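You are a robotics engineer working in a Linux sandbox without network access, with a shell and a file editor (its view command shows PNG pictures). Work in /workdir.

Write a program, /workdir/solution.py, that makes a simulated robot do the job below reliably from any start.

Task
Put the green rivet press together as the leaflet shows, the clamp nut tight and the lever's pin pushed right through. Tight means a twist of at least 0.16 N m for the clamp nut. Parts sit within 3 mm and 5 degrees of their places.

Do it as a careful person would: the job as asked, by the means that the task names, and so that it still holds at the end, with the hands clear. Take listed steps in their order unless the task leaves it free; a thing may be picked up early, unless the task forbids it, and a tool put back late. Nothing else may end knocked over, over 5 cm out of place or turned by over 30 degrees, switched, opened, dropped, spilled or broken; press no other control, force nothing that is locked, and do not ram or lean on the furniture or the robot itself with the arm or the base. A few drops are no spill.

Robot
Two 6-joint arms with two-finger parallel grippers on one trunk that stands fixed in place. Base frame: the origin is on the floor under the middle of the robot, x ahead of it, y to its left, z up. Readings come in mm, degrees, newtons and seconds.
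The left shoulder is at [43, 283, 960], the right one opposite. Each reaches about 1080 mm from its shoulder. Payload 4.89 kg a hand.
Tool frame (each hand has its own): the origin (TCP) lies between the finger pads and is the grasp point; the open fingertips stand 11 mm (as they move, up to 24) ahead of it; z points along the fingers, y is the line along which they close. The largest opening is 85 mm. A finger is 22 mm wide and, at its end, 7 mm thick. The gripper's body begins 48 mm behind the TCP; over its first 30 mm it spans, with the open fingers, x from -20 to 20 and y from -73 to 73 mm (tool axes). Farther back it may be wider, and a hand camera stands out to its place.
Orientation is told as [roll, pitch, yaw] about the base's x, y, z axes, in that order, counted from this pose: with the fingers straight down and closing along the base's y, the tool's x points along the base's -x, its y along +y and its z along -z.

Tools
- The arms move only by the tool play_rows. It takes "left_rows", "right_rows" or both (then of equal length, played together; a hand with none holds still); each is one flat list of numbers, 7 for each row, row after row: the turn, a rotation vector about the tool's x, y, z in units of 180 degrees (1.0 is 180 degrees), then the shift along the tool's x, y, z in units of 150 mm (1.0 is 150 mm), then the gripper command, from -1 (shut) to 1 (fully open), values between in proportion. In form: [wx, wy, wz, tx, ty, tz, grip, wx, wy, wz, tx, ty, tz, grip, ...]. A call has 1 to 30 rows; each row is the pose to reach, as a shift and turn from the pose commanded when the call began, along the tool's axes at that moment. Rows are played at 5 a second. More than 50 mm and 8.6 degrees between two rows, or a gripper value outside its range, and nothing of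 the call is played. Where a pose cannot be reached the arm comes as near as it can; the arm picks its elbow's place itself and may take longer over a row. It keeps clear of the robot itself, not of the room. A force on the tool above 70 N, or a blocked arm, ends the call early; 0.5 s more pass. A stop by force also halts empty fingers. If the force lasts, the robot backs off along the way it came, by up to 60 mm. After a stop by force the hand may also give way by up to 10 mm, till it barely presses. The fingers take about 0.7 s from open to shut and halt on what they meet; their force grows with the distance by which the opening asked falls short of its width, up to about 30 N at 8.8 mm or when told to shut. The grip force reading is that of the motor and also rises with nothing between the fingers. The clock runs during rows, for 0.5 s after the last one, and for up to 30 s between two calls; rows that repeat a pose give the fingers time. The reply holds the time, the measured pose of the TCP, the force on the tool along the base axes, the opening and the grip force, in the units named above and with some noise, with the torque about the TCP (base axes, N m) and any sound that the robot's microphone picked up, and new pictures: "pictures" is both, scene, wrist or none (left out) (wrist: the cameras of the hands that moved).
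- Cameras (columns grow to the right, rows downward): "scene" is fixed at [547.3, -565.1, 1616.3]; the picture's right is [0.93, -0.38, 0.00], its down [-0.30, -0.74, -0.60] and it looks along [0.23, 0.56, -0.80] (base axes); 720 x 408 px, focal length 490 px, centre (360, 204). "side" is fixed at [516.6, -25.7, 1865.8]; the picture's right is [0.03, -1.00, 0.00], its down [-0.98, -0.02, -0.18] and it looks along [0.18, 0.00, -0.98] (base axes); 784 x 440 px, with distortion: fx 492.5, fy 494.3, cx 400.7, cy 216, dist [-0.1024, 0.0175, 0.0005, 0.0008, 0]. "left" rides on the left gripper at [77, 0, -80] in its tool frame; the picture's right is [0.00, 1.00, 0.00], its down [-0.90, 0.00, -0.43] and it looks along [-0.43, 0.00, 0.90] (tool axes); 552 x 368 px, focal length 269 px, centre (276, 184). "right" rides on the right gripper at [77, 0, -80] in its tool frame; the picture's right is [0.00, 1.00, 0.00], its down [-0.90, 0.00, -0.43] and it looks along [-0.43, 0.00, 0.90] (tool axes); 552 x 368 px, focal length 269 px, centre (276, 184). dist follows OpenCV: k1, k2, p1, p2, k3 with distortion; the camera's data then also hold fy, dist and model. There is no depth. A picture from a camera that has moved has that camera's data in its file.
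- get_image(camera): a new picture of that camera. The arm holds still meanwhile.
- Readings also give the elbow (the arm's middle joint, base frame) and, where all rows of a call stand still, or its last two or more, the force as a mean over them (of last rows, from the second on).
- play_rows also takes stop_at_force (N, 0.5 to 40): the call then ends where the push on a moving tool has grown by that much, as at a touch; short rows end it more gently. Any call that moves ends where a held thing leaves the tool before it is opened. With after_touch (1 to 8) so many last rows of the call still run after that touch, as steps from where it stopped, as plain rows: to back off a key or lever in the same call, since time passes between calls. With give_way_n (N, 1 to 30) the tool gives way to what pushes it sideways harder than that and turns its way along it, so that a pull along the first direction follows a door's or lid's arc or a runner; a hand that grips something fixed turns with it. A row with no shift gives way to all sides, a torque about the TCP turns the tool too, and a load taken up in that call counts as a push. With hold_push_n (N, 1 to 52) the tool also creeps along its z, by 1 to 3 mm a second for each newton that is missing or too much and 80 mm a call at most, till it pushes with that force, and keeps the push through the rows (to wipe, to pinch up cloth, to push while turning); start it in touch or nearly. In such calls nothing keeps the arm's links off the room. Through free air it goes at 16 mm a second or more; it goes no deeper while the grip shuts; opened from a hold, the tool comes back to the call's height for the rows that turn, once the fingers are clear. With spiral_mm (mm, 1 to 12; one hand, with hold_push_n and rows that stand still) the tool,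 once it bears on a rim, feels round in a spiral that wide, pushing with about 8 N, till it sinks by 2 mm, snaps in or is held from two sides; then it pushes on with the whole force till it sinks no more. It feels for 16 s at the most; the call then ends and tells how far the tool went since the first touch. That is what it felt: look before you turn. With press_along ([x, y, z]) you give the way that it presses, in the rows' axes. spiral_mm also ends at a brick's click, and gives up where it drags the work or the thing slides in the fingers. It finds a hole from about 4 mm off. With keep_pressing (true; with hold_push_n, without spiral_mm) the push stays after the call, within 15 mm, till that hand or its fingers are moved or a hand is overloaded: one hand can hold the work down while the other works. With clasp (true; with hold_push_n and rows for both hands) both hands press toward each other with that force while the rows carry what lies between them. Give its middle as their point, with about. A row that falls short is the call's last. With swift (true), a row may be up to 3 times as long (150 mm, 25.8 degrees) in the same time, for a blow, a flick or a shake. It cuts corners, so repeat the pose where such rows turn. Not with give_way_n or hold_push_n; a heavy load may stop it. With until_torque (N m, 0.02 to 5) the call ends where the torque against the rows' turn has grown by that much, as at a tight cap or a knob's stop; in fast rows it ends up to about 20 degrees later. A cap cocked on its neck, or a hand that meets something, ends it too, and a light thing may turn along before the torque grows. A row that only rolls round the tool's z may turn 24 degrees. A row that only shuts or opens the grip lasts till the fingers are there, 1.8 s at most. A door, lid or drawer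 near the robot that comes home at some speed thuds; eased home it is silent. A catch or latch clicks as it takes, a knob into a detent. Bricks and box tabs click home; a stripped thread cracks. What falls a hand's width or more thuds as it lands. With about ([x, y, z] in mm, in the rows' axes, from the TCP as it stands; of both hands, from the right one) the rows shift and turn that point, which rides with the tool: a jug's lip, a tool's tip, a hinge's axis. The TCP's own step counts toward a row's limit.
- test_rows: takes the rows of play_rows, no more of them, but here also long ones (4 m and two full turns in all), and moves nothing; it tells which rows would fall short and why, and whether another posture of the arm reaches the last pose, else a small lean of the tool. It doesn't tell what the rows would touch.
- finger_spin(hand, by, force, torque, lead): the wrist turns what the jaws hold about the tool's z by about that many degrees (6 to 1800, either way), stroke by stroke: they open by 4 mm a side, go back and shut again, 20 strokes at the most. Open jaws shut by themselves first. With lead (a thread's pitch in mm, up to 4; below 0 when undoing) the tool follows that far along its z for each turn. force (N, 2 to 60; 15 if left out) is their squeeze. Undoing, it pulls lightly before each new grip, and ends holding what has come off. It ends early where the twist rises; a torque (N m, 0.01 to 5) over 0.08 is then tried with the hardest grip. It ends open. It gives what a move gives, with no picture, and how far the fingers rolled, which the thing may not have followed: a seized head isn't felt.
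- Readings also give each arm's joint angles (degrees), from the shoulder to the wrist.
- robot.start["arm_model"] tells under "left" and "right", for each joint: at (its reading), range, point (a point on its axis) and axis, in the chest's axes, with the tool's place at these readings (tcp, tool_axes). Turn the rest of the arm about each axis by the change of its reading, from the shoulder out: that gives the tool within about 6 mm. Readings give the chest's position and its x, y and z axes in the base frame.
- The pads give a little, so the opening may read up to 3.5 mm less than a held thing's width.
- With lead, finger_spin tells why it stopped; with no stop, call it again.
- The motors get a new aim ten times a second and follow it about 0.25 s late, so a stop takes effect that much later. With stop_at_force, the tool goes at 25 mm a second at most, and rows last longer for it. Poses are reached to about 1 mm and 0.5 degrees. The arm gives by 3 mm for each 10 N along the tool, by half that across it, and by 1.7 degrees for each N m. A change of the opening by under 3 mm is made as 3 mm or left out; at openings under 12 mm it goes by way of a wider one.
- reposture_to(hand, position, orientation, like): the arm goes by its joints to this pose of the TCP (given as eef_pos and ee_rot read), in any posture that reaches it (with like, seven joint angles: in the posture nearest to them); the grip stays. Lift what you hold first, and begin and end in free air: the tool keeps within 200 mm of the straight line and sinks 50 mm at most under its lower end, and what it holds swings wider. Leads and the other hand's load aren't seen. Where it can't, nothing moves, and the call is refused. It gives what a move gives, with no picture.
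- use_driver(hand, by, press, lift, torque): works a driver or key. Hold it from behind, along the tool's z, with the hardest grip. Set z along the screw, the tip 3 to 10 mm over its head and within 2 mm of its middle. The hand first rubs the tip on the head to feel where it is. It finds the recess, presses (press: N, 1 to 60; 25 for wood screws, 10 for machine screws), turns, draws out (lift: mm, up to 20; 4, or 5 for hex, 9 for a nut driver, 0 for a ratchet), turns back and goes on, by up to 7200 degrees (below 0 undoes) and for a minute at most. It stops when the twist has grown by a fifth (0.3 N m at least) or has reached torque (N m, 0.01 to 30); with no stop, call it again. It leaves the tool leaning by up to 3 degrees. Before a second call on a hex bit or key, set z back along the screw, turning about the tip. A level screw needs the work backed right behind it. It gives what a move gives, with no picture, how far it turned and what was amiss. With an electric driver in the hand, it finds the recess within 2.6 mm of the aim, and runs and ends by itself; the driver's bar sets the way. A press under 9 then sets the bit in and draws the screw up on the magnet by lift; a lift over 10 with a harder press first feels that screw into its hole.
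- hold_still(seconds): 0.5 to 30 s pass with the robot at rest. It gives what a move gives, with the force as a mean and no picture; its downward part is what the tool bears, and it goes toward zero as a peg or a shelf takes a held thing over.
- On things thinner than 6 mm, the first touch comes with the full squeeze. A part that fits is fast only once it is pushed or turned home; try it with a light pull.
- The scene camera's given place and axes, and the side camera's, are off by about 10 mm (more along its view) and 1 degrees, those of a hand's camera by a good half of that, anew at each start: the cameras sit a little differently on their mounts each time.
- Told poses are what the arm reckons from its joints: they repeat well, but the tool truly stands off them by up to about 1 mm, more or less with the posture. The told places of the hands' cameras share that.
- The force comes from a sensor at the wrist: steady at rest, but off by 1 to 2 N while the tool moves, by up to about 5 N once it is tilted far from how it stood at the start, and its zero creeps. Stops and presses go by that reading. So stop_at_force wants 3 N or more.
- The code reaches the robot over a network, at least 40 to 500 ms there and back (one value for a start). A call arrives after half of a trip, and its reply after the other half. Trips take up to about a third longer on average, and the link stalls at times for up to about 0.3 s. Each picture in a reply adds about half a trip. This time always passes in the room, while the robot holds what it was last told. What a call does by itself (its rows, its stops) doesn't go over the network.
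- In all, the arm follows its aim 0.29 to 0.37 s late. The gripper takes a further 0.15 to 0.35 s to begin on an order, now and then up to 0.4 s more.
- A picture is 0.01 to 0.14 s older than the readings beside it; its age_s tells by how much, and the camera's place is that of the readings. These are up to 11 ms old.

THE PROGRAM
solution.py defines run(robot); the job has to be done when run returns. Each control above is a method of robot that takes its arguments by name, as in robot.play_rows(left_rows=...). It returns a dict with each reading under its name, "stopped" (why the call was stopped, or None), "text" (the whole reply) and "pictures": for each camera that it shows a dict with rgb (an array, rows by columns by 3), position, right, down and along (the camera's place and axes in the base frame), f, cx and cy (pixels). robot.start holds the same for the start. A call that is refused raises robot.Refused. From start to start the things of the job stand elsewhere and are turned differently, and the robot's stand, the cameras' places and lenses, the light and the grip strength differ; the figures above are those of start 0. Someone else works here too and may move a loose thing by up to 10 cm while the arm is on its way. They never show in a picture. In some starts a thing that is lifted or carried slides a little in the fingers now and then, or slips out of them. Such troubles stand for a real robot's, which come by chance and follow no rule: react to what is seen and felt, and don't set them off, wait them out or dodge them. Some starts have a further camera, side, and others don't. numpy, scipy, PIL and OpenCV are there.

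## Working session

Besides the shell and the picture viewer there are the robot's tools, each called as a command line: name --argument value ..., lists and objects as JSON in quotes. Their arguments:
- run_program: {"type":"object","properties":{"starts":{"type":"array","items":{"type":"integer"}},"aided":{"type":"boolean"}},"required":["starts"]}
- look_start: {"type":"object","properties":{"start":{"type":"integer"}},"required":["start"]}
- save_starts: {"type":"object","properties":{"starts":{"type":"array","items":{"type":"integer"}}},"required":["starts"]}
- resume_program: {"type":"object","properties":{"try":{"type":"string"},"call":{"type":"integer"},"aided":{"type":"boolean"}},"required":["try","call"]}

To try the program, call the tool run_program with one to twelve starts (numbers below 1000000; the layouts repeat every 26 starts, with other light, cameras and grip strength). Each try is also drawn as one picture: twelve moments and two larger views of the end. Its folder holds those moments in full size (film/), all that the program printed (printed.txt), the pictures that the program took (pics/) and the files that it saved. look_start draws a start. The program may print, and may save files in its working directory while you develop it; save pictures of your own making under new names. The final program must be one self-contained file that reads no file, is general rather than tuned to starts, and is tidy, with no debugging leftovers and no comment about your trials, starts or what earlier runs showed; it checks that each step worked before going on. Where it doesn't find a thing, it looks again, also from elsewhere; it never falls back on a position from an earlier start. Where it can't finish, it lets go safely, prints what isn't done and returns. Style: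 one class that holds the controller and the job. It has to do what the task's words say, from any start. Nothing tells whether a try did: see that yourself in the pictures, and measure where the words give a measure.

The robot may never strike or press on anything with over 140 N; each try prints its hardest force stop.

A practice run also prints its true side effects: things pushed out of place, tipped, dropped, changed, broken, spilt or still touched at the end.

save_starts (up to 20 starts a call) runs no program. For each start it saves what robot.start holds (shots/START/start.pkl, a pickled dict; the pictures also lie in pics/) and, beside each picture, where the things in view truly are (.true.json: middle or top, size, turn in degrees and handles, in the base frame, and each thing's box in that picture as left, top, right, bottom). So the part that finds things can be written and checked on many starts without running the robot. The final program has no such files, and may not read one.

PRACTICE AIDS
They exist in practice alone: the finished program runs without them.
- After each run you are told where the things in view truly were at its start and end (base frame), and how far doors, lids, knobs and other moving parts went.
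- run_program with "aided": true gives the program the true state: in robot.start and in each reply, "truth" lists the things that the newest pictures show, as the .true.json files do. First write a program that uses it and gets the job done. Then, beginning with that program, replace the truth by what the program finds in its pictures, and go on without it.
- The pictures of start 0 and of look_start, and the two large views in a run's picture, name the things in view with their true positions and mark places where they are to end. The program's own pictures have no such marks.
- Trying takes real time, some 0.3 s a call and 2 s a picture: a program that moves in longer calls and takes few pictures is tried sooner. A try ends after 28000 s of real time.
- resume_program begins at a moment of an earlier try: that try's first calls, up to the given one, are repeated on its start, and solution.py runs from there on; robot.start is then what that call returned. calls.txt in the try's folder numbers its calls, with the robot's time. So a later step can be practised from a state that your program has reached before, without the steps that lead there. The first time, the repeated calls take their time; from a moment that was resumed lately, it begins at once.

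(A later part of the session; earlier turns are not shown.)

```bash
cd /workdir && sed -n 1,420p solution.py
```

```text
"""Puts the green rivet press together with a two-armed robot.

Lengths are in mm, angles in degrees, forces in N. A pose is a 4x4 matrix.
The things are found by fitting their known shapes to the hand cameras' pictures.
"""
from collections import Counter
from contextlib import suppress
from functools import lru_cache, partial
from itertools import product, takewhile
from types import SimpleNamespace

import cv2
import numpy as np
from scipy.spatial import ConvexHull, cKDTree
from scipy.spatial.transform import Rotation


# ---------------------------------------------------------------- poses

def shift(*offset):
    pose = np.eye(4)
    pose[:3, 3] = np.ravel(offset)
    return pose


def spin(vector):
    """The rotation about a vector by its length in degrees."""
    pose = np.eye(4)
    pose[:3, :3] = cv2.Rodrigues(np.radians(np.array(vector, float)))[0]
    return pose


def turn(axis, angle):
    return spin(np.eye(3)['xyz'.index(axis)] * angle)


def spin_of(pose):
    return np.degrees(Rotation.from_matrix(pose[:3, :3]).as_rotvec())


def about(point, rotation):
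    return shift(point) @ rotation @ shift(-np.asarray(point, float))


def apply(pose, points):
    return np.asarray(points, float) @ pose[:3, :3].T + pose[:3, 3]


def invert(pose):
    return np.linalg.inv(pose)


def length(vectors):
    return np.linalg.norm(vectors, axis=-1)


def unit(vectors):
    return vectors / (length(vectors)[..., None] + 1e-12)


def bearing(vector):
    return np.degrees(np.arctan2(vector[1], vector[0]))


def wrap(angle):
    return (angle + 180) % 360 - 180


def swing(start, end):
    """The rotation vector of the shortest turn from one direction to another."""
    axis = np.cross(start, end)
    return unit(axis) * np.degrees(np.arctan2(length(axis), np.dot(start, end)))


def nudge(twist):
    return shift(twist[:3]) @ spin(twist[3:])


def flat_poses(places):
    """Poses for rows of x, y and yaw."""
    poses = np.tile(np.eye(4), (len(places), 1, 1))
    poses[:, :3, :3] = Rotation.from_euler('z', places[:, 2:], degrees=True).as_matrix()
    poses[:, :2, 3] = places[:, :2]
    return poses


def attitude(yaw, lean=0):
    """The tool with its camera at the back and its fingers leaning from straight down toward the yaw."""
    return turn('z', yaw) @ turn('y', 180 - lean)


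# ---------------------------------------------------------------- shapes

def polygon(radius, sides):
    angles = 2 * np.pi * np.arange(sides) / sides
    return radius * np.column_stack([np.cos(angles), np.sin(angles)])


def prism(colour, outline, low, high, edges='lsh', at=np.eye(4), radius=None, bore=None):
    """A convex solid, drawn out along z. Of its edges the low, side or high ones show in a picture."""
    outline = np.array(outline, float)
    outline = outline[ConvexHull(outline).vertices]
    normals = unit(np.roll(outline, -1, 0) - outline)[:, ::-1] * [1, -1]
    walls = np.column_stack([normals, np.zeros(len(normals)), -(normals * outline).sum(1)])
    planes = np.vstack([walls, [0, 0, -1, low], [0, 0, 1, -high]])
    corners = [np.column_stack([outline, np.full(len(outline), z)]) for z in (low, high)]
    return SimpleNamespace(colour=colour, planes=planes @ invert(at), normals=normals, edges=edges, at=at,
                           corners=[apply(at, c) for c in corners], outline=outline, low=low, high=high,
                           radius=radius, bore=bore)


def box(colour, xs, ys, zs, **more):
    return prism(colour, [(x, y) for x in xs for y in ys], *zs, **more)


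def rod(colour, radius, low, high, **more):
    return prism(colour, polygon(radius, 16), low, high, radius=radius, **more)


def stroke(start, end, step):
    """Points along a line, each with the line's direction."""
    count = max(2, int(length(end - start) / step))
    share = (np.arange(count)[:, None] + 1) / (count + 1)
    return np.hstack([start + share * (end - start), np.tile(unit(end - start), (count, 1))])


def circle(at, radius, step):
    around = np.pad(polygon(1, max(12, int(2 * np.pi * radius / step))), ((0, 0), (0, 1)))
    return np.hstack([apply(at, radius * around), np.cross([0, 0, 1], around) @ at[:3, :3].T])


def surface(solid, step):
    """Points spread over a solid's faces, each with the face's normal."""
    def spread(low, high):
        return np.linspace(low, high, 2 * int(np.ceil((high - low) / step)) + 1)[1::2]

    found = []
    for start, end, normal in zip(solid.outline, np.roll(solid.outline, -1, 0), solid.normals):
        found += [(*(start + unit(end - start) * far), z, *normal, 0)
                  for far in spread(0, length(end - start)) for z in spread(solid.low, solid.high)]
    for x in spread(solid.outline[:, 0].min(), solid.outline[:, 0].max()):
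        for y in spread(solid.outline[:, 1].min(), solid.outline[:, 1].max()):
            if (((x, y) - solid.outline) * solid.normals).sum(1).max() < 0 and np.hypot(x, y) >= (solid.bore or 0):
                found += [(x, y, solid.low, 0, 0, -1), (x, y, solid.high, 0, 0, 1)]
    found = np.array(found)
    return np.hstack([apply(solid.at, found[:, :3]), found[:, 3:] @ solid.at[:3, :3].T])


def shape(solids, holes=(), step=2.0, ribbed=False):
    """Gathers solids, the most eye-catching first, into a shape with points on its edges and surface.

    Of a ribbed shape only the silhouette is to be trusted."""
    edges = [circle(at, radius, step) for at, radius in holes]
    for solid in solids:
        for side, z, corners in zip('lh', (solid.low, solid.high), solid.corners):
            if side in solid.edges and solid.radius:
                edges.append(circle(solid.at @ shift(0, 0, z), solid.radius, step))
            elif side in solid.edges:
                edges += [stroke(a, b, step) for a, b in zip(corners, np.roll(corners, 1, 0))]
            if side in solid.edges and solid.bore:
                edges.append(circle(solid.at @ shift(0, 0, z), solid.bore, step))
        if 's' in solid.edges and not solid.radius:
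            edges += [stroke(a, b, step) for a, b in zip(*solid.corners)]
    skins = [surface(solid, 1.5 * step) for solid in solids]
    skin = np.vstack(skins)
    colours = np.concatenate([np.full(len(points), COLOURS.index(solid.colour))
                              for solid, points in zip(solids, skins)])
    outside = distance(solids, skin[:, :3] + 0.5 * skin[:, 3:]) > 0
    corners = np.vstack([c for solid in solids for c in solid.corners])
    first = solids[0]
    wider = first.outline + (3 + 2 * step) * unit(first.normals + np.roll(first.normals, 1, 0))
    wider = np.column_stack([wider, np.full(len(wider), first.high)])
    halo = np.vstack([stroke(a, b, 4 * step) for a, b in zip(wider, np.roll(wider, 1, 0))])
    halo = np.hstack([apply(first.at, halo[:, :3]), np.cross([0, 0, 1], halo[:, 3:]) @ first.at[:3, :3].T])
    middle = (corners.min(0) + corners.max(0)) / 2
    return SimpleNamespace(solids=solids, edges=edges, skin=skin[outside], colours=colours[outside], step=step,
                           corners=corners, halo=halo, middle=middle, ribbed=ribbed,
                           span=length(corners - middle).max(),
                           cloud=np.vstack([skin[outside, :3], corners] + [e[::2, :3] for e in edges]))


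def distance(solids, points):
    """How far each point lies outside the solids, never too much; below zero inside."""
    return np.min([(solid.planes[:, :3] @ points.T + solid.planes[:, 3:]).max(0) for solid in solids], axis=0)


def screened(solids, points, eye, grow):
    """Tells of each point whether one of the solids stands between it and the eye."""
    hidden = np.zeros(len(points), bool)
    for solid in solids:
        near = solid.planes[:, :3] @ points.T + solid.planes[:, 3:] - grow
        far = solid.planes[:, :3] @ eye[:, None] + solid.planes[:, 3:] - grow
        crossing = near / (near - far + 1e-12)
        enters = np.where(near > far, crossing, 0).max(0)
        leaves = np.where(near > far, 1, crossing).min(0)
        hidden |= np.maximum(enters, 0) < np.minimum(leaves, 1)
    return hidden


def outline_of(form, eye):
    """Points and directions on a shape's edges and round sides as seen from the eye, and their edges' numbers."""
    edges = list(form.edges)
    for solid in form.solids:
        if solid.radius and 's' in solid.edges:
            local = apply(invert(solid.at), eye)
            opening = np.arccos(min(1, solid.radius / (length(local[:2]) + 1e-9)))
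            for angle in np.arctan2(local[1], local[0]) + np.array([opening, -opening]):
                x, y = solid.radius * np.cos(angle), solid.radius * np.sin(angle)
                edges.append(stroke(*apply(solid.at, [(x, y, solid.low), (x, y, solid.high)]), form.step))
    if form.ribbed:
        edges = [edge[~screened(form.solids, 2 * edge[:, :3] - eye, eye, -0.25)] for edge in edges]
    numbers = np.repeat(np.arange(len(edges)), [len(edge) for edge in edges])
    edges = np.vstack(edges)
    return edges[:, :3], edges[:, 3:], numbers


COLOURS = ('bench', 'wood', 'green', 'brass', 'blue', 'red', 'black', 'steel', 'paper')
ALONG_X = turn('y', 90)
ALONG_Y = turn('x', -90)
FORK = 12.75
HANDLE = 11.85
PLATE = 20

SHAPES = {
    'base': shape(
        [box('green', (-50, 140), (-50, 50), (-PLATE, 0)),
         rod('steel', 12.5, 0, 87, edges='s'), rod('steel', 10.5, 87, 89, edges=''),
         rod('steel', 4, 89, 109, edges='h'), rod('steel', 4, 0, 78, edges='s', at=shift(-30, 0, 0))],
        [(shift(100, 0, 0), 6.25)], step=3),
    'block': shape(
        [box('wood', (-25, 85), (-22, 22), (-50, 0))], [(shift(60, 0, 0), 8)], step=3),
    'cradle': shape(
        [box('wood', (-55, 55), (-14, 14), (0, 8))]
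        + [box('wood', (x - 7, x + 7), ys, (8, 16)) for x in (-48, 48) for ys in ((-14, -6.4), (6.4, 14))]),
    'leaflet': shape(
        [box('paper', (0, 297), (-210, 210), (-2, 0), edges='h', at=turn('y', -63)),
         prism('paper', [(3, 0), (135, -260), (193, 0)], -208, 208, edges='', at=ALONG_Y)], step=10),
    'die': shape(
        [rod('brass', 10.95, 14.1, 32.6), rod('brass', 9.5, 32.6, 34.3, edges='h'),
         rod('brass', 5.8, 1, 14.1, edges='ls'), rod('brass', 4.8, 0, 1, edges='')], step=1.5),
    'guard': shape(
        [rod('brass', 22, 0, 18, edges='sh', bore=18.3), rod('brass', 22, 0, 5, edges='l', bore=11.6)]),
    'collar': shape(
        [rod('black', 18.85, 0, 60.2, bore=12.9)]),
    'head': shape(
        [box('green', (-42, 120), (-21, 21), (0, 30)),
         box('green', (52, 74), (-FORK, -5.75), (30, 92.5), edges='sh'),
         box('green', (52, 74), (5.75, FORK), (30, 92.5), edges='sh')],
        [(shift(0, 0, 30), 12.9), (shift(-30, 0, 30), 4.6), (shift(100, 0, 32), 12)]
        + [(shift(63, y, 82) @ ALONG_Y, 4.5) for y in (-FORK, FORK)], step=2.5),
    'nut': shape(
        [rod('black', 20.5, 4, 16, bore=4.2), rod('black', 16, 0, 4, edges='l')]),
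    'spring': shape(
        [rod('blue', 10.65, 1.4, 29.2, bore=8.2), rod('blue', 8.5, 0, 30, edges='')], step=1.5, ribbed=True),
    'ram': shape(
        [rod('steel', 13.9, 82.1, 93.1), rod('steel', 13, 93.1, 94.2, edges='h'),
         rod('steel', 6.9, 12, 82.1, edges='s'), rod('steel', 6, 8, 12, edges=''),
         rod('brass', 5.4, 0.8, 8, edges='ls'), rod('brass', 4.6, 0, 1, edges='')]),
    'lever': shape(
        [rod('red', HANDLE, 126, 210, edges='ls', at=ALONG_X), rod('red', 9, 210, 215.5, edges='h', at=ALONG_X),
         box('steel', (-10.1, 129), (-4.9, 4.9), (-8.7, 8.7))],
        [(shift(0, y, 0) @ ALONG_Y, 4.6) for y in (-4.9, 4.9)], step=2.5),
    'pin': shape(
        [prism('brass', polygon(9.15, 6), -25.8, 0), rod('steel', 4, 0, 28, edges='s'),
         rod('steel', 3.1, 28, 31.5, edges='h')], step=1.2),
}


def fingertip(gap):
    """How far the fingertips stand ahead of the grasp point."""
    return np.sqrt(57 ** 2 - (gap / 2 - 5.2) ** 2) - 32.1


@lru_cache(maxsize=None)
def hand_solids(gap):
    """The hand in its tool frame: two pads first, then fingers, links, body and camera."""
    inner, tip = gap / 2, fingertip(gap)
    outlines = [
        (11, [(inner, tip), (inner + 7.5, tip), (inner + 7.5, tip - 38), (inner, tip - 38)]),
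        (11, [(inner + 7, tip - 2), (inner + 14, tip - 5), (inner + 16, tip - 38), (inner + 7, tip - 38)]),
        (15, [(inner + 2, tip - 38), (inner + 33, tip - 38), (max(70, inner + 33), -62), (50, -92), (12, -92)]),
        (20, [(inner + 2, tip - 40), (inner + 14, tip - 40), (inner + 14, tip - 52), (30, -80), (8, -80), (8, -52)])]
    sideways = ALONG_X @ turn('z', 90)
    fingers = [prism('black', np.array(outline) * (side, 1), -width, width, at=sideways)
               for width, outline in outlines for side in (1, -1)]
    return fingers + [box('black', (-20, 20), (-42, 42), (-80, -48)),
                      prism('black', polygon(45, 12), -200, -78),
                      box('black', (30, 100), (-22, 22), (-118, -74))]


@lru_cache(maxsize=None)
def hand_corners(gap):
    return np.vstack([corners for solid in hand_solids(gap) for corners in solid.corners])


@lru_cache(maxsize=None)
def hand_cloud(gap):
    return np.vstack([hand_corners(gap)] + [surface(solid, 12)[:, :3] for solid in hand_solids(gap)])


# ---------------------------------------------------------------- pictures

def ramp(values, low, high):
    return np.clip((values - low) / (high - low), 0, 1)


def colour_maps(rgb, bench):
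    """For each of COLOURS, how much each pixel looks like it, judged against the bench's colour."""
    red, green, blue = cv2.split(np.log((cv2.GaussianBlur(rgb, (0, 0), 0.9) + 8) / (bench + 8)))
    vivid = np.clip(0.35 + 2.2 * np.log((bench[0] + 8) / (bench[2] + 8)), 0.7, 1.25)
    warm, cool, light = (red - green) / vivid, (blue - green) / vivid, (red + green + blue) / 3
    maps = {'blue': ramp(cool, 0.28, 0.48) * ramp(-warm, 0.2, 0.35), 'red': ramp(warm, 0.3, 0.55)}
    maps['green'] = ramp(-warm - 0.4 * np.maximum(cool, 0), 0.08, 0.22) * (1 - maps['blue'])
    maps['brass'] = ramp(-cool - 0.15 * np.maximum(-light, 0), 0.25, 0.55) * (1 - maps['red'])
    plain = 1 - np.max(list(maps.values()), axis=0)
    grey = ramp(cool - warm, 0.09, 0.22)
    maps['black'] = plain * np.maximum(grey * ramp(-light, 0.05, 0.3), ramp(-light, 0.8, 1.2))
    maps['steel'] = maps['paper'] = plain * grey * ramp(light, -0.25, 0)
    maps['bench'] = plain * (1 - grey) * ramp(light, -1.0, -0.6)
    slope = np.hypot(cv2.Sobel(light, cv2.CV_32F, 1, 0), cv2.Sobel(light, cv2.CV_32F, 0, 1))
    maps['wood'] = plain * ramp(slope, 0.1, 0.5)
    return np.array([maps[colour] for colour in COLOURS], np.float16)


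def nearest_edges(image, pixels, normals, reach):
    """Along each normal, the way to the most telling edge within reach, and that edge's strength."""
    if not len(pixels):
        return np.zeros((2, 0))
    way = np.arange(-reach - 1.5, reach + 1.51, 0.25)
    profile = 0
    for aside in (-0.8, 0, 0.8):
        spots = (pixels + aside * normals[:, ::-1] * [1, -1])[:, None] + normals[:, None] * way[:, None]
        profile = profile + cv2.remap(image, spots.astype(np.float32), None, cv2.INTER_CUBIC,
                                      borderMode=cv2.BORDER_REPLICATE) / 3
    slope, way = length(profile[:, 4:] - profile[:, :-4]), way[3:-3]
    before, peak, after = slope[:, :-2], slope[:, 1:-1], slope[:, 2:]
    worth = peak * ((peak >= before) & (peak > after)) * np.exp(-0.8 * (way / reach) ** 2)
    best = np.arange(len(pixels)), worth.argmax(1)
    bend = np.minimum(before[best] - 2 * peak[best] + after[best], -1e-6)
    found = worth[best] > 0
    return found * (way[best[1]] + 0.125 * (before[best] - after[best]) / bend), found * peak[best]


def robust_step(jacobian, found, slack, strain, reach, most=np.inf):
    """The change that best lays the edges on those found, outliers aside, and the share that then fits.

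    As the errors along an edge go together, a picture counts for no more than the most points."""
    misses = np.concatenate([edges.misses for edges in found])
    weights = np.concatenate([edges.weights for edges in found])
    say = np.concatenate([edges.weights / max(1, edges.weights.sum() / most) for edges in found])
    stiffness, scale, step = np.power(slack, -2.0), max(0.4, reach / 4), np.zeros(len(slack))
    for _ in range(8):
        trust = say / (scale ** 2 + (misses - jacobian @ step) ** 2) / 3
        step = np.linalg.solve(jacobian.T @ (jacobian * trust[:, None]) + np.diag(stiffness),
                               jacobian.T @ (trust * misses) - stiffness * strain)
    hits = np.minimum(2 * weights, 1) * (abs(misses - jacobian @ step) < 0.8)
    shares = np.concatenate([edges.shares for edges in found])
    return step, hits @ shares / (shares.sum() + found[0].wanted)


def leverage(found, frame):
    """How matched edge points move across their edges as they are shifted and turned in a frame."""
    pull = found.pull @ frame[:3, :3]
    return np.hstack([pull, np.radians(np.cross(apply(invert(frame), found.points), pull))])


def camera_pose(shot):
    pose = shift(shot['position'])
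    pose[:3, :3] = Rotation.from_matrix(np.transpose([shot['right'], shot['down'], shot['along']])).as_matrix()
    return pose


# ---------------------------------------------------------------- the job

def seat(parent, pose, depth, way=(0, 0, -1), search=polygon(1.8, 6)):
    """A part's place on its parent, the way that it goes in there, and how far before it may first touch.

    The search lists the sideways offsets at which to try again if it meets a rim."""
    way = unit(np.array(way, float))
    across = np.array([0, 1, 0] if way[0] else [1, 0, 0])
    return SimpleNamespace(parent=parent, pose=pose, depth=depth, way=way,
                           search=np.array(search) @ [across, np.cross(way, across)])


def grip(point, width, across=None, cost=0, lean=10, leeway=45, facing=(0, 0, 1)):
    """Where the pads close on a part, and along which of its axes; with none, across its round side.

    To fit the part, the hand has to lean about that much and face that way along it, so as to see its leading end."""
    return SimpleNamespace(point=point, width=width, across=across, cost=cost, lean=lean, leeway=leeway, facing=facing)


def spare(point, width, across=None, cost=2):
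    """A grip that serves only to shift a part about on the bench."""
    return grip(point, width, across, cost, leeway=0)


def rest(roll=0, pitch=0, height=0):
    """The attitude in which a part may rest, and how high over the bench."""
    return turn('y', pitch) @ turn('x', roll), height


SEATS = {
    'die': seat('base', shift(100, 0, -14), 14),
    'guard': seat('base', shift(100, 0, 0), 20),
    'collar': seat('base', shift(0, 0, 0), 109),
    'head': seat('base', shift(0, 0, 60), 49),
    'nut': seat('base', shift(0, 0, 98.5), 10.5, search=np.vstack([polygon(1.3, 6), polygon(2.4, 10)])),
    'spring': seat('head', shift(100, 0, 30), 3, search=[(3.2, 0), (0, 0), *polygon(1.6, 6), (-3.2, 0), (0, 0)]),
    'ram': seat('head', shift(100, 0, -22), 82,
                search=np.vstack([polygon(1.8, 6)] + [(far, (0, 0)) for far in polygon(4, 8)])),
    'lever': seat('head', shift(63, 0, 82) @ turn('y', -4), 21.5, way=(-4, 0, -1),
                  search=[(side * far, 0) for far in (1.1, 2.2, 0.5, 1.6, 3) for side in (1, -1)]),
    'pin': seat('head', shift(63, -FORK, 82) @ ALONG_Y, 32, way=(0, 1, 0),
                search=np.vstack([polygon(1.6, 6), polygon(2.8, 10)])),
}
GRIPS = {
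    'die': [grip((0, 0, 26), 22), spare((0, 0, 20), 22), spare((0, 0, 17), 34, 2)],
    'guard': [grip((0, 0, 11), 44, leeway=60, facing=(0, 0, 0)), spare((0, 0, 6), 44)],
    'collar': [grip((0, 0, 51), 38), spare((0, 0, 30), 60, 2)],
    'head': [grip((28, 0, 19), 42, 1), grip((63, 0, 78), 25.5, 1, cost=3), spare((63, 0, 78), 22, 0)],
```

run_program --starts '[20,21,22,23,24,25,63,64,65,66]' --aided false

```text
start 20: the program ran to its end; ended at 5488 s after 2718 calls; force stops 0; side effects: none; picture: runs/048_start20/film.png
truly, at the start (base frame, mm): brass rivet die middle [930.0, -170.0, 793.0], turned -90.0 degrees; die guard middle [924.0, 103.0, 749.0], turned -167.0 degrees; column collar middle [742.0, -17.0, 770.0], turned -169.0 degrees; press head middle [879.0, 480.0, 786.0], turned -43.0 degrees; return spring middle [729.0, 53.0, 755.0], turned -61.0 degrees; press ram middle [727.0, -73.0, 787.0], turned -109.0 degrees; press lever middle [772.0, -253.0, 751.0], turned -180.0 degrees; pivot pin middle [790.0, -351.0, 748.0], turned -82.0 degrees; clamp nut middle [856.0, 259.0, 748.0], turned -142.0 degrees
truly, at the end (base frame, mm): brass rivet die middle [840.0, 0.0, 763.0], turned -45.0 degrees; die guard middle [840.0, 0.0, 769.0], turned 164.0 degrees; column collar middle [840.0, 100.0, 790.0], turned -169.0 degrees; press head middle [840.0, 61.0, 866.0], turned -90.0 degrees; return spring middle [840.0, 0.0, 864.0], turned 13.0 degrees; press ram middle [840.0, 0.0, 844.0], turned -49.0 degrees; press lever middle [728.0, 300.0, 751.0], turned -90.0 degrees; pivot pin middle [698.0, 29.0, 748.0], turned -89.0 degrees; clamp nut middle [840.0, 100.0, 858.0], turned 171.0 degrees
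lever: the lever could not be taken
lever: the lever could not be taken
lever: the lever could not be taken
lever: the lever could not be taken
lever: the lever could not be taken
lever: the lever could not be taken
lever: the lever could not be taken
lever: the lever could not be taken
lever: the lever could not be taken
lever: the lever could not be taken
lever: the lever could not be taken
lever: the lever could not be taken
lever: the lever could not be taken
lever: the lever could not be taken
lever: the lever could not be taken
Not done: lever, pin, straightening

start 21: the program ran to its end; ended at 1231 s after 551 calls; force stops 0; side effects: none; picture: runs/048_start21/film.png
truly, at the start (base frame, mm): brass rivet die middle [880.0, -170.0, 793.0], turned -90.0 degrees; die guard middle [922.0, 246.0, 749.0], turned -109.0 degrees; column collar middle [950.0, 102.0, 770.0], turned 95.0 degrees; press head middle [658.0, 6.0, 786.0], turned -54.0 degrees; return spring middle [757.0, -358.0, 755.0], turned -60.0 degrees; press ram middle [785.0, -212.0, 787.0], turned 76.0 degrees; press lever middle [674.0, -239.0, 751.0], turned -74.0 degrees; pivot pin middle [888.0, -336.0, 748.0], turned -112.0 degrees; clamp nut middle [799.0, 268.0, 748.0], turned 166.0 degrees
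truly, at the end (base frame, mm): brass rivet die middle [790.0, 0.0, 763.0], turned -135.0 degrees; die guard middle [791.0, 0.0, 769.0], turned -109.0 degrees; column collar middle [790.0, 100.0, 790.0], turned 63.0 degrees; press head middle [790.0, 61.0, 866.0], turned -90.0 degrees; return spring middle [790.0, -1.0, 864.0], turned 39.0 degrees; press ram middle [790.0, 0.0, 844.0], turned 152.0 degrees; press lever middle [790.0, -66.0, 898.0], turned -90.0 degrees; pivot pin middle [779.0, 36.0, 901.0], turned -90.0 degrees; clamp nut middle [790.0, 100.0, 858.0], turned 116.0 degrees
The press is put together.

start 22: the program ran to its end; ended at 1414 s after 544 calls; force stops 0; side effects: none; picture: runs/048_start22/film.png
truly, at the start (base frame, mm): brass rivet die middle [880.0, -170.0, 793.0], turned -90.0 degrees; die guard middle [901.0, 76.0, 749.0], turned 42.0 degrees; column collar middle [637.0, -54.0, 770.0], turned -163.0 degrees; press head middle [829.0, 374.0, 786.0], turned 58.0 degrees; return spring middle [901.0, -51.0, 755.0], turned 143.0 degrees; press ram middle [701.0, -29.0, 787.0], turned -81.0 degrees; press lever middle [705.0, -210.0, 758.0], turned -90.0 degrees; pivot pin middle [892.0, -344.0, 748.0], turned -52.0 degrees; clamp nut middle [975.0, 325.0, 748.0], turned -140.0 degrees
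truly, at the end (base frame, mm): brass rivet die middle [790.0, 0.0, 763.0], turned -135.0 degrees; die guard middle [791.0, 0.0, 769.0], turned 80.0 degrees; column collar middle [790.0, 100.0, 790.0], turned 121.0 degrees; press head middle [790.0, 61.0, 866.0], turned -90.0 degrees; return spring middle [790.0, 1.0, 864.0], turned -141.0 degrees; press ram middle [791.0, 1.0, 844.0], turned -36.0 degrees; press lever middle [790.0, -65.0, 898.0], turned -90.0 degrees; pivot pin middle [780.0, 37.0, 901.0], turned -90.0 degrees; clamp nut middle [790.0, 100.0, 858.0], turned 171.0 degrees
The press is put together.

start 23: the program ran to its end; ended at 1341 s after 542 calls; force stops 0; side effects: none; picture: runs/048_start23/film.png
truly, at the start (base frame, mm): brass rivet die middle [880.0, -170.0, 793.0], turned -90.0 degrees; die guard middle [654.0, 337.0, 749.0], turned 121.0 degrees; column collar middle [891.0, 251.0, 770.0], turned -166.0 degrees; press head middle [662.0, 17.0, 786.0], turned 117.0 degrees; return spring middle [1010.0, -334.0, 755.0], turned -132.0 degrees; press ram middle [810.0, -237.0, 787.0], turned 66.0 degrees; press lever middle [840.0, -60.0, 751.0], turned -124.0 degrees; pivot pin middle [837.0, -303.0, 748.0], turned -89.0 degrees; clamp nut middle [778.0, 397.0, 748.0], turned 20.0 degrees
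truly, at the end (base frame, mm): brass rivet die middle [790.0, 0.0, 763.0], turned -135.0 degrees; die guard middle [790.0, 0.0, 769.0], turned 76.0 degrees; column collar middle [790.0, 100.0, 790.0], turned 118.0 degrees; press head middle [790.0, 61.0, 866.0], turned -91.0 degrees; return spring middle [790.0, 0.0, 864.0], turned -44.0 degrees; press ram middle [789.0, 0.0, 844.0], turned 155.0 degrees; press lever middle [789.0, -66.0, 898.0], turned -90.0 degrees; pivot pin middle [779.0, 36.0, 901.0], turned -91.0 degrees; clamp nut middle [790.0, 100.0, 858.0], turned -29.0 degrees
The press is put together.

start 24: the program ran to its end; ended at 1362 s after 532 calls; force stops 0; side effects: none; picture: runs/048_start24/film.png
truly, at the start (base frame, mm): brass rivet die middle [880.0, -170.0, 793.0], turned -90.0 degrees; die guard middle [757.0, 311.0, 749.0], turned -163.0 degrees; column collar middle [747.0, 215.0, 770.0], turned -92.0 degrees; press head middle [679.0, 24.0, 786.0], turned 92.0 degrees; return spring middle [924.0, -106.0, 755.0], turned 86.0 degrees; press ram middle [833.0, -177.0, 787.0], turned 175.0 degrees; press lever middle [690.0, -300.0, 751.0], turned -57.0 degrees; pivot pin middle [961.0, -231.0, 748.0], turned -81.0 degrees; clamp nut middle [842.0, 214.0, 748.0], turned 59.0 degrees
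truly, at the end (base frame, mm): brass rivet die middle [790.0, 0.0, 763.0], turned -90.0 degrees; die guard middle [790.0, 1.0, 769.0], turned 121.0 degrees; column collar middle [790.0, 100.0, 790.0], turned -152.0 degrees; press head middle [790.0, 60.0, 866.0], turned -91.0 degrees; return spring middle [789.0, -1.0, 864.0], turned 161.0 degrees; press ram middle [789.0, 0.0, 844.0], turned -80.0 degrees; press lever middle [790.0, -66.0, 898.0], turned -90.0 degrees; pivot pin middle [779.0, 36.0, 901.0], turned -90.0 degrees; clamp nut middle [790.0, 100.0, 858.0], turned 12.0 degrees
The press is put together.

start 25: the program ran to its end; ended at 1308 s after 554 calls; force stops 0; side effects: none; picture: runs/048_start25/film.png
truly, at the start (base frame, mm): brass rivet die middle [880.0, -170.0, 793.0], turned -90.0 degrees; die guard middle [714.0, 401.0, 749.0], turned 41.0 degrees; column collar middle [859.0, 370.0, 770.0], turned 38.0 degrees; press head middle [678.0, 219.0, 786.0], turned -138.0 degrees; return spring middle [766.0, -122.0, 755.0], turned 4.0 degrees; press ram middle [854.0, 45.0, 787.0], turned -47.0 degrees; press lever middle [630.0, -133.0, 751.0], turned 85.0 degrees; pivot pin middle [780.0, -252.0, 748.0], turned -73.0 degrees; clamp nut middle [891.0, 277.0, 748.0], turned 134.0 degrees
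truly, at the end (base frame, mm): brass rivet die middle [790.0, 0.0, 763.0], turned -45.0 degrees; die guard middle [789.0, 0.0, 769.0], turned 70.0 degrees; column collar middle [789.0, 100.0, 790.0], turned -52.0 degrees; press head middle [790.0, 60.0, 866.0], turned -91.0 degrees; return spring middle [788.0, -1.0, 864.0], turned 63.0 degrees; press ram middle [789.0, 0.0, 844.0], turned 27.0 degrees; press lever middle [789.0, -66.0, 898.0], turned -90.0 degrees; pivot pin middle [779.0, 36.0, 901.0], turned -90.0 degrees; clamp nut middle [790.0, 100.0, 858.0], turned 76.0 degrees
The press is put together.

start 63: the program ran to its end; ended at 3254 s after 1432 calls; force stops 0; side effects: none; picture: runs/048_start63/film.png
truly, at the start (base frame, mm): brass rivet die middle [880.0, -170.0, 793.0], turned -90.0 degrees; die guard middle [660.0, 248.0, 749.0], turned -60.0 degrees; column collar middle [682.0, 160.0, 770.0], turned 116.0 degrees; press head middle [944.0, 191.0, 786.0], turned 146.0 degrees; return spring middle [996.0, -35.0, 755.0], turned -146.0 degrees; press ram middle [889.0, -49.0, 787.0], turned -125.0 degrees; press lever middle [706.0, -104.0, 751.0], turned -33.0 degrees; pivot pin middle [778.0, -359.0, 748.0], turned -95.0 degrees; clamp nut middle [810.0, 297.0, 748.0], turned -108.0 degrees
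truly, at the end (base frame, mm): brass rivet die middle [790.0, 0.0, 763.0], turned -135.0 degrees; die guard middle [790.0, 0.0, 769.0], turned -76.0 degrees; column collar middle [790.0, 99.0, 790.0], turned 56.0 degrees; press head middle [790.0, 60.0, 866.0], turned -90.0 degrees; return spring middle [790.0, -1.0, 864.0], turned -104.0 degrees; press ram middle [790.0, 0.0, 844.0], turned -35.0 degrees; press lever middle [790.0, -67.0, 897.0], turned -90.0 degrees; pivot pin middle [779.0, 36.0, 901.0], turned -91.0 degrees; clamp nut middle [790.0, 100.0, 858.0], turned -155.0 degrees
spring: the spring does not go in
spring: the spring does not go in
lever: the lever could not be taken
lever: the lever could not be taken
lever: the lever could not be taken
lever: the lever could not be taken
lever: the lever could not be taken
The press is put together.

start 64: the program ran to its end; ended at 1423 s after 547 calls; force stops 0; side effects: none; picture: runs/048_start64/film.png
truly, at the start (base frame, mm): brass rivet die middle [880.0, -70.0, 793.0], turned -90.0 degrees; die guard middle [800.0, 299.0, 749.0], turned -75.0 degrees; column collar middle [628.0, 168.0, 770.0], turned 6.0 degrees; press head middle [747.0, 462.0, 786.0], turned 109.0 degrees; return spring middle [965.0, -8.0, 755.0], turned 142.0 degrees; press ram middle [721.0, 156.0, 787.0], turned -113.0 degrees; press lever middle [702.0, -4.0, 751.0], turned 155.0 degrees; pivot pin middle [986.0, -175.0, 748.0], turned -71.0 degrees; clamp nut middle [949.0, 285.0, 748.0], turned -25.0 degrees
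truly, at the end (base frame, mm): brass rivet die middle [790.0, 100.0, 763.0], turned -45.0 degrees; die guard middle [790.0, 100.0, 769.0], turned -46.0 degrees; column collar middle [790.0, 200.0, 790.0], turned 80.0 degrees; press head middle [790.0, 160.0, 866.0], turned -90.0 degrees; return spring middle [789.0, 99.0, 864.0], turned -158.0 degrees; press ram middle [790.0, 100.0, 844.0], turned -54.0 degrees; press lever middle [789.0, 34.0, 897.0], turned -90.0 degrees; pivot pin middle [779.0, 136.0, 901.0], turned -90.0 degrees; clamp nut middle [790.0, 200.0, 858.0], turned -60.0 degrees
The press is put together.

start 65: the program ran to its end; ended at 1794 s after 735 calls; force stops 0; side effects: none; picture: runs/048_start65/film.png
truly, at the start (base frame, mm): brass rivet die middle [880.0, -270.0, 793.0], turned -90.0 degrees; die guard middle [704.0, 135.0, 749.0], turned -82.0 degrees; column collar middle [912.0, -104.0, 770.0], turned -145.0 degrees; press head middle [688.0, 292.0, 786.0], turned -74.0 degrees; return spring middle [775.0, -345.0, 755.0], turned -174.0 degrees; press ram middle [945.0, -321.0, 787.0], turned -127.0 degrees; press lever middle [736.0, -166.0, 751.0], turned 158.0 degrees; pivot pin middle [917.0, -422.0, 748.0], turned -74.0 degrees; clamp nut middle [959.0, 278.0, 748.0], turned 60.0 degrees
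truly, at the end (base frame, mm): brass rivet die middle [790.0, -100.0, 763.0], turned -90.0 degrees; die guard middle [789.0, -100.0, 769.0], turned -66.0 degrees; column collar middle [790.0, 0.0, 790.0], turned -141.0 degrees; press head middle [790.0, -40.0, 866.0], turned -90.0 degrees; return spring middle [790.0, -101.0, 864.0], turned -75.0 degrees; press ram middle [790.0, -100.0, 844.0], turned -53.0 degrees; press lever middle [790.0, -167.0, 897.0], turned -90.0 degrees; pivot pin middle [780.0, -64.0, 901.0], turned -90.0 degrees; clamp nut middle [790.0, 0.0, 858.0], turned 12.0 degrees
collar: the collar has slipped out
collar: the right hand was stopped on its way
head: the head does not go in
lever: the lever has slipped out
The press is put together.

start 66: the program ran to its end; ended at 1449 s after 527 calls; force stops 0; side effects: none; picture: runs/048_start66/film.png
truly, at the start (base frame, mm): brass rivet die middle [880.0, -270.0, 793.0], turned -90.0 degrees; die guard middle [682.0, 94.0, 749.0], turned 141.0 degrees; column collar middle [809.0, 301.0, 770.0], turned 97.0 degrees; press head middle [662.0, 181.0, 786.0], turned 7.0 degrees; return spring middle [911.0, -142.0, 755.0], turned 51.0 degrees; press ram middle [679.0, -91.0, 787.0], turned 123.0 degrees; press lever middle [705.0, -310.0, 758.0], turned -90.0 degrees; pivot pin middle [958.0, -326.0, 748.0], turned -88.0 degrees; clamp nut middle [970.0, 54.0, 748.0], turned -162.0 degrees
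truly, at the end (base frame, mm): brass rivet die middle [790.0, -100.0, 763.0], turned -45.0 degrees; die guard middle [790.0, -99.0, 769.0], turned 125.0 degrees; column collar middle [790.0, 0.0, 790.0], turned 22.0 degrees; press head middle [790.0, -40.0, 866.0], turned -90.0 degrees; return spring middle [791.0, -101.0, 864.0], turned 108.0 degrees; press ram middle [791.0, -100.0, 844.0], turned -117.0 degrees; press lever middle [790.0, -167.0, 897.0], turned -90.0 degrees; pivot pin middle [780.0, -64.0, 901.0], turned -90.0 degrees; clamp nut middle [790.0, 0.0, 858.0], turned -165.0 degrees
The press is put together.
```

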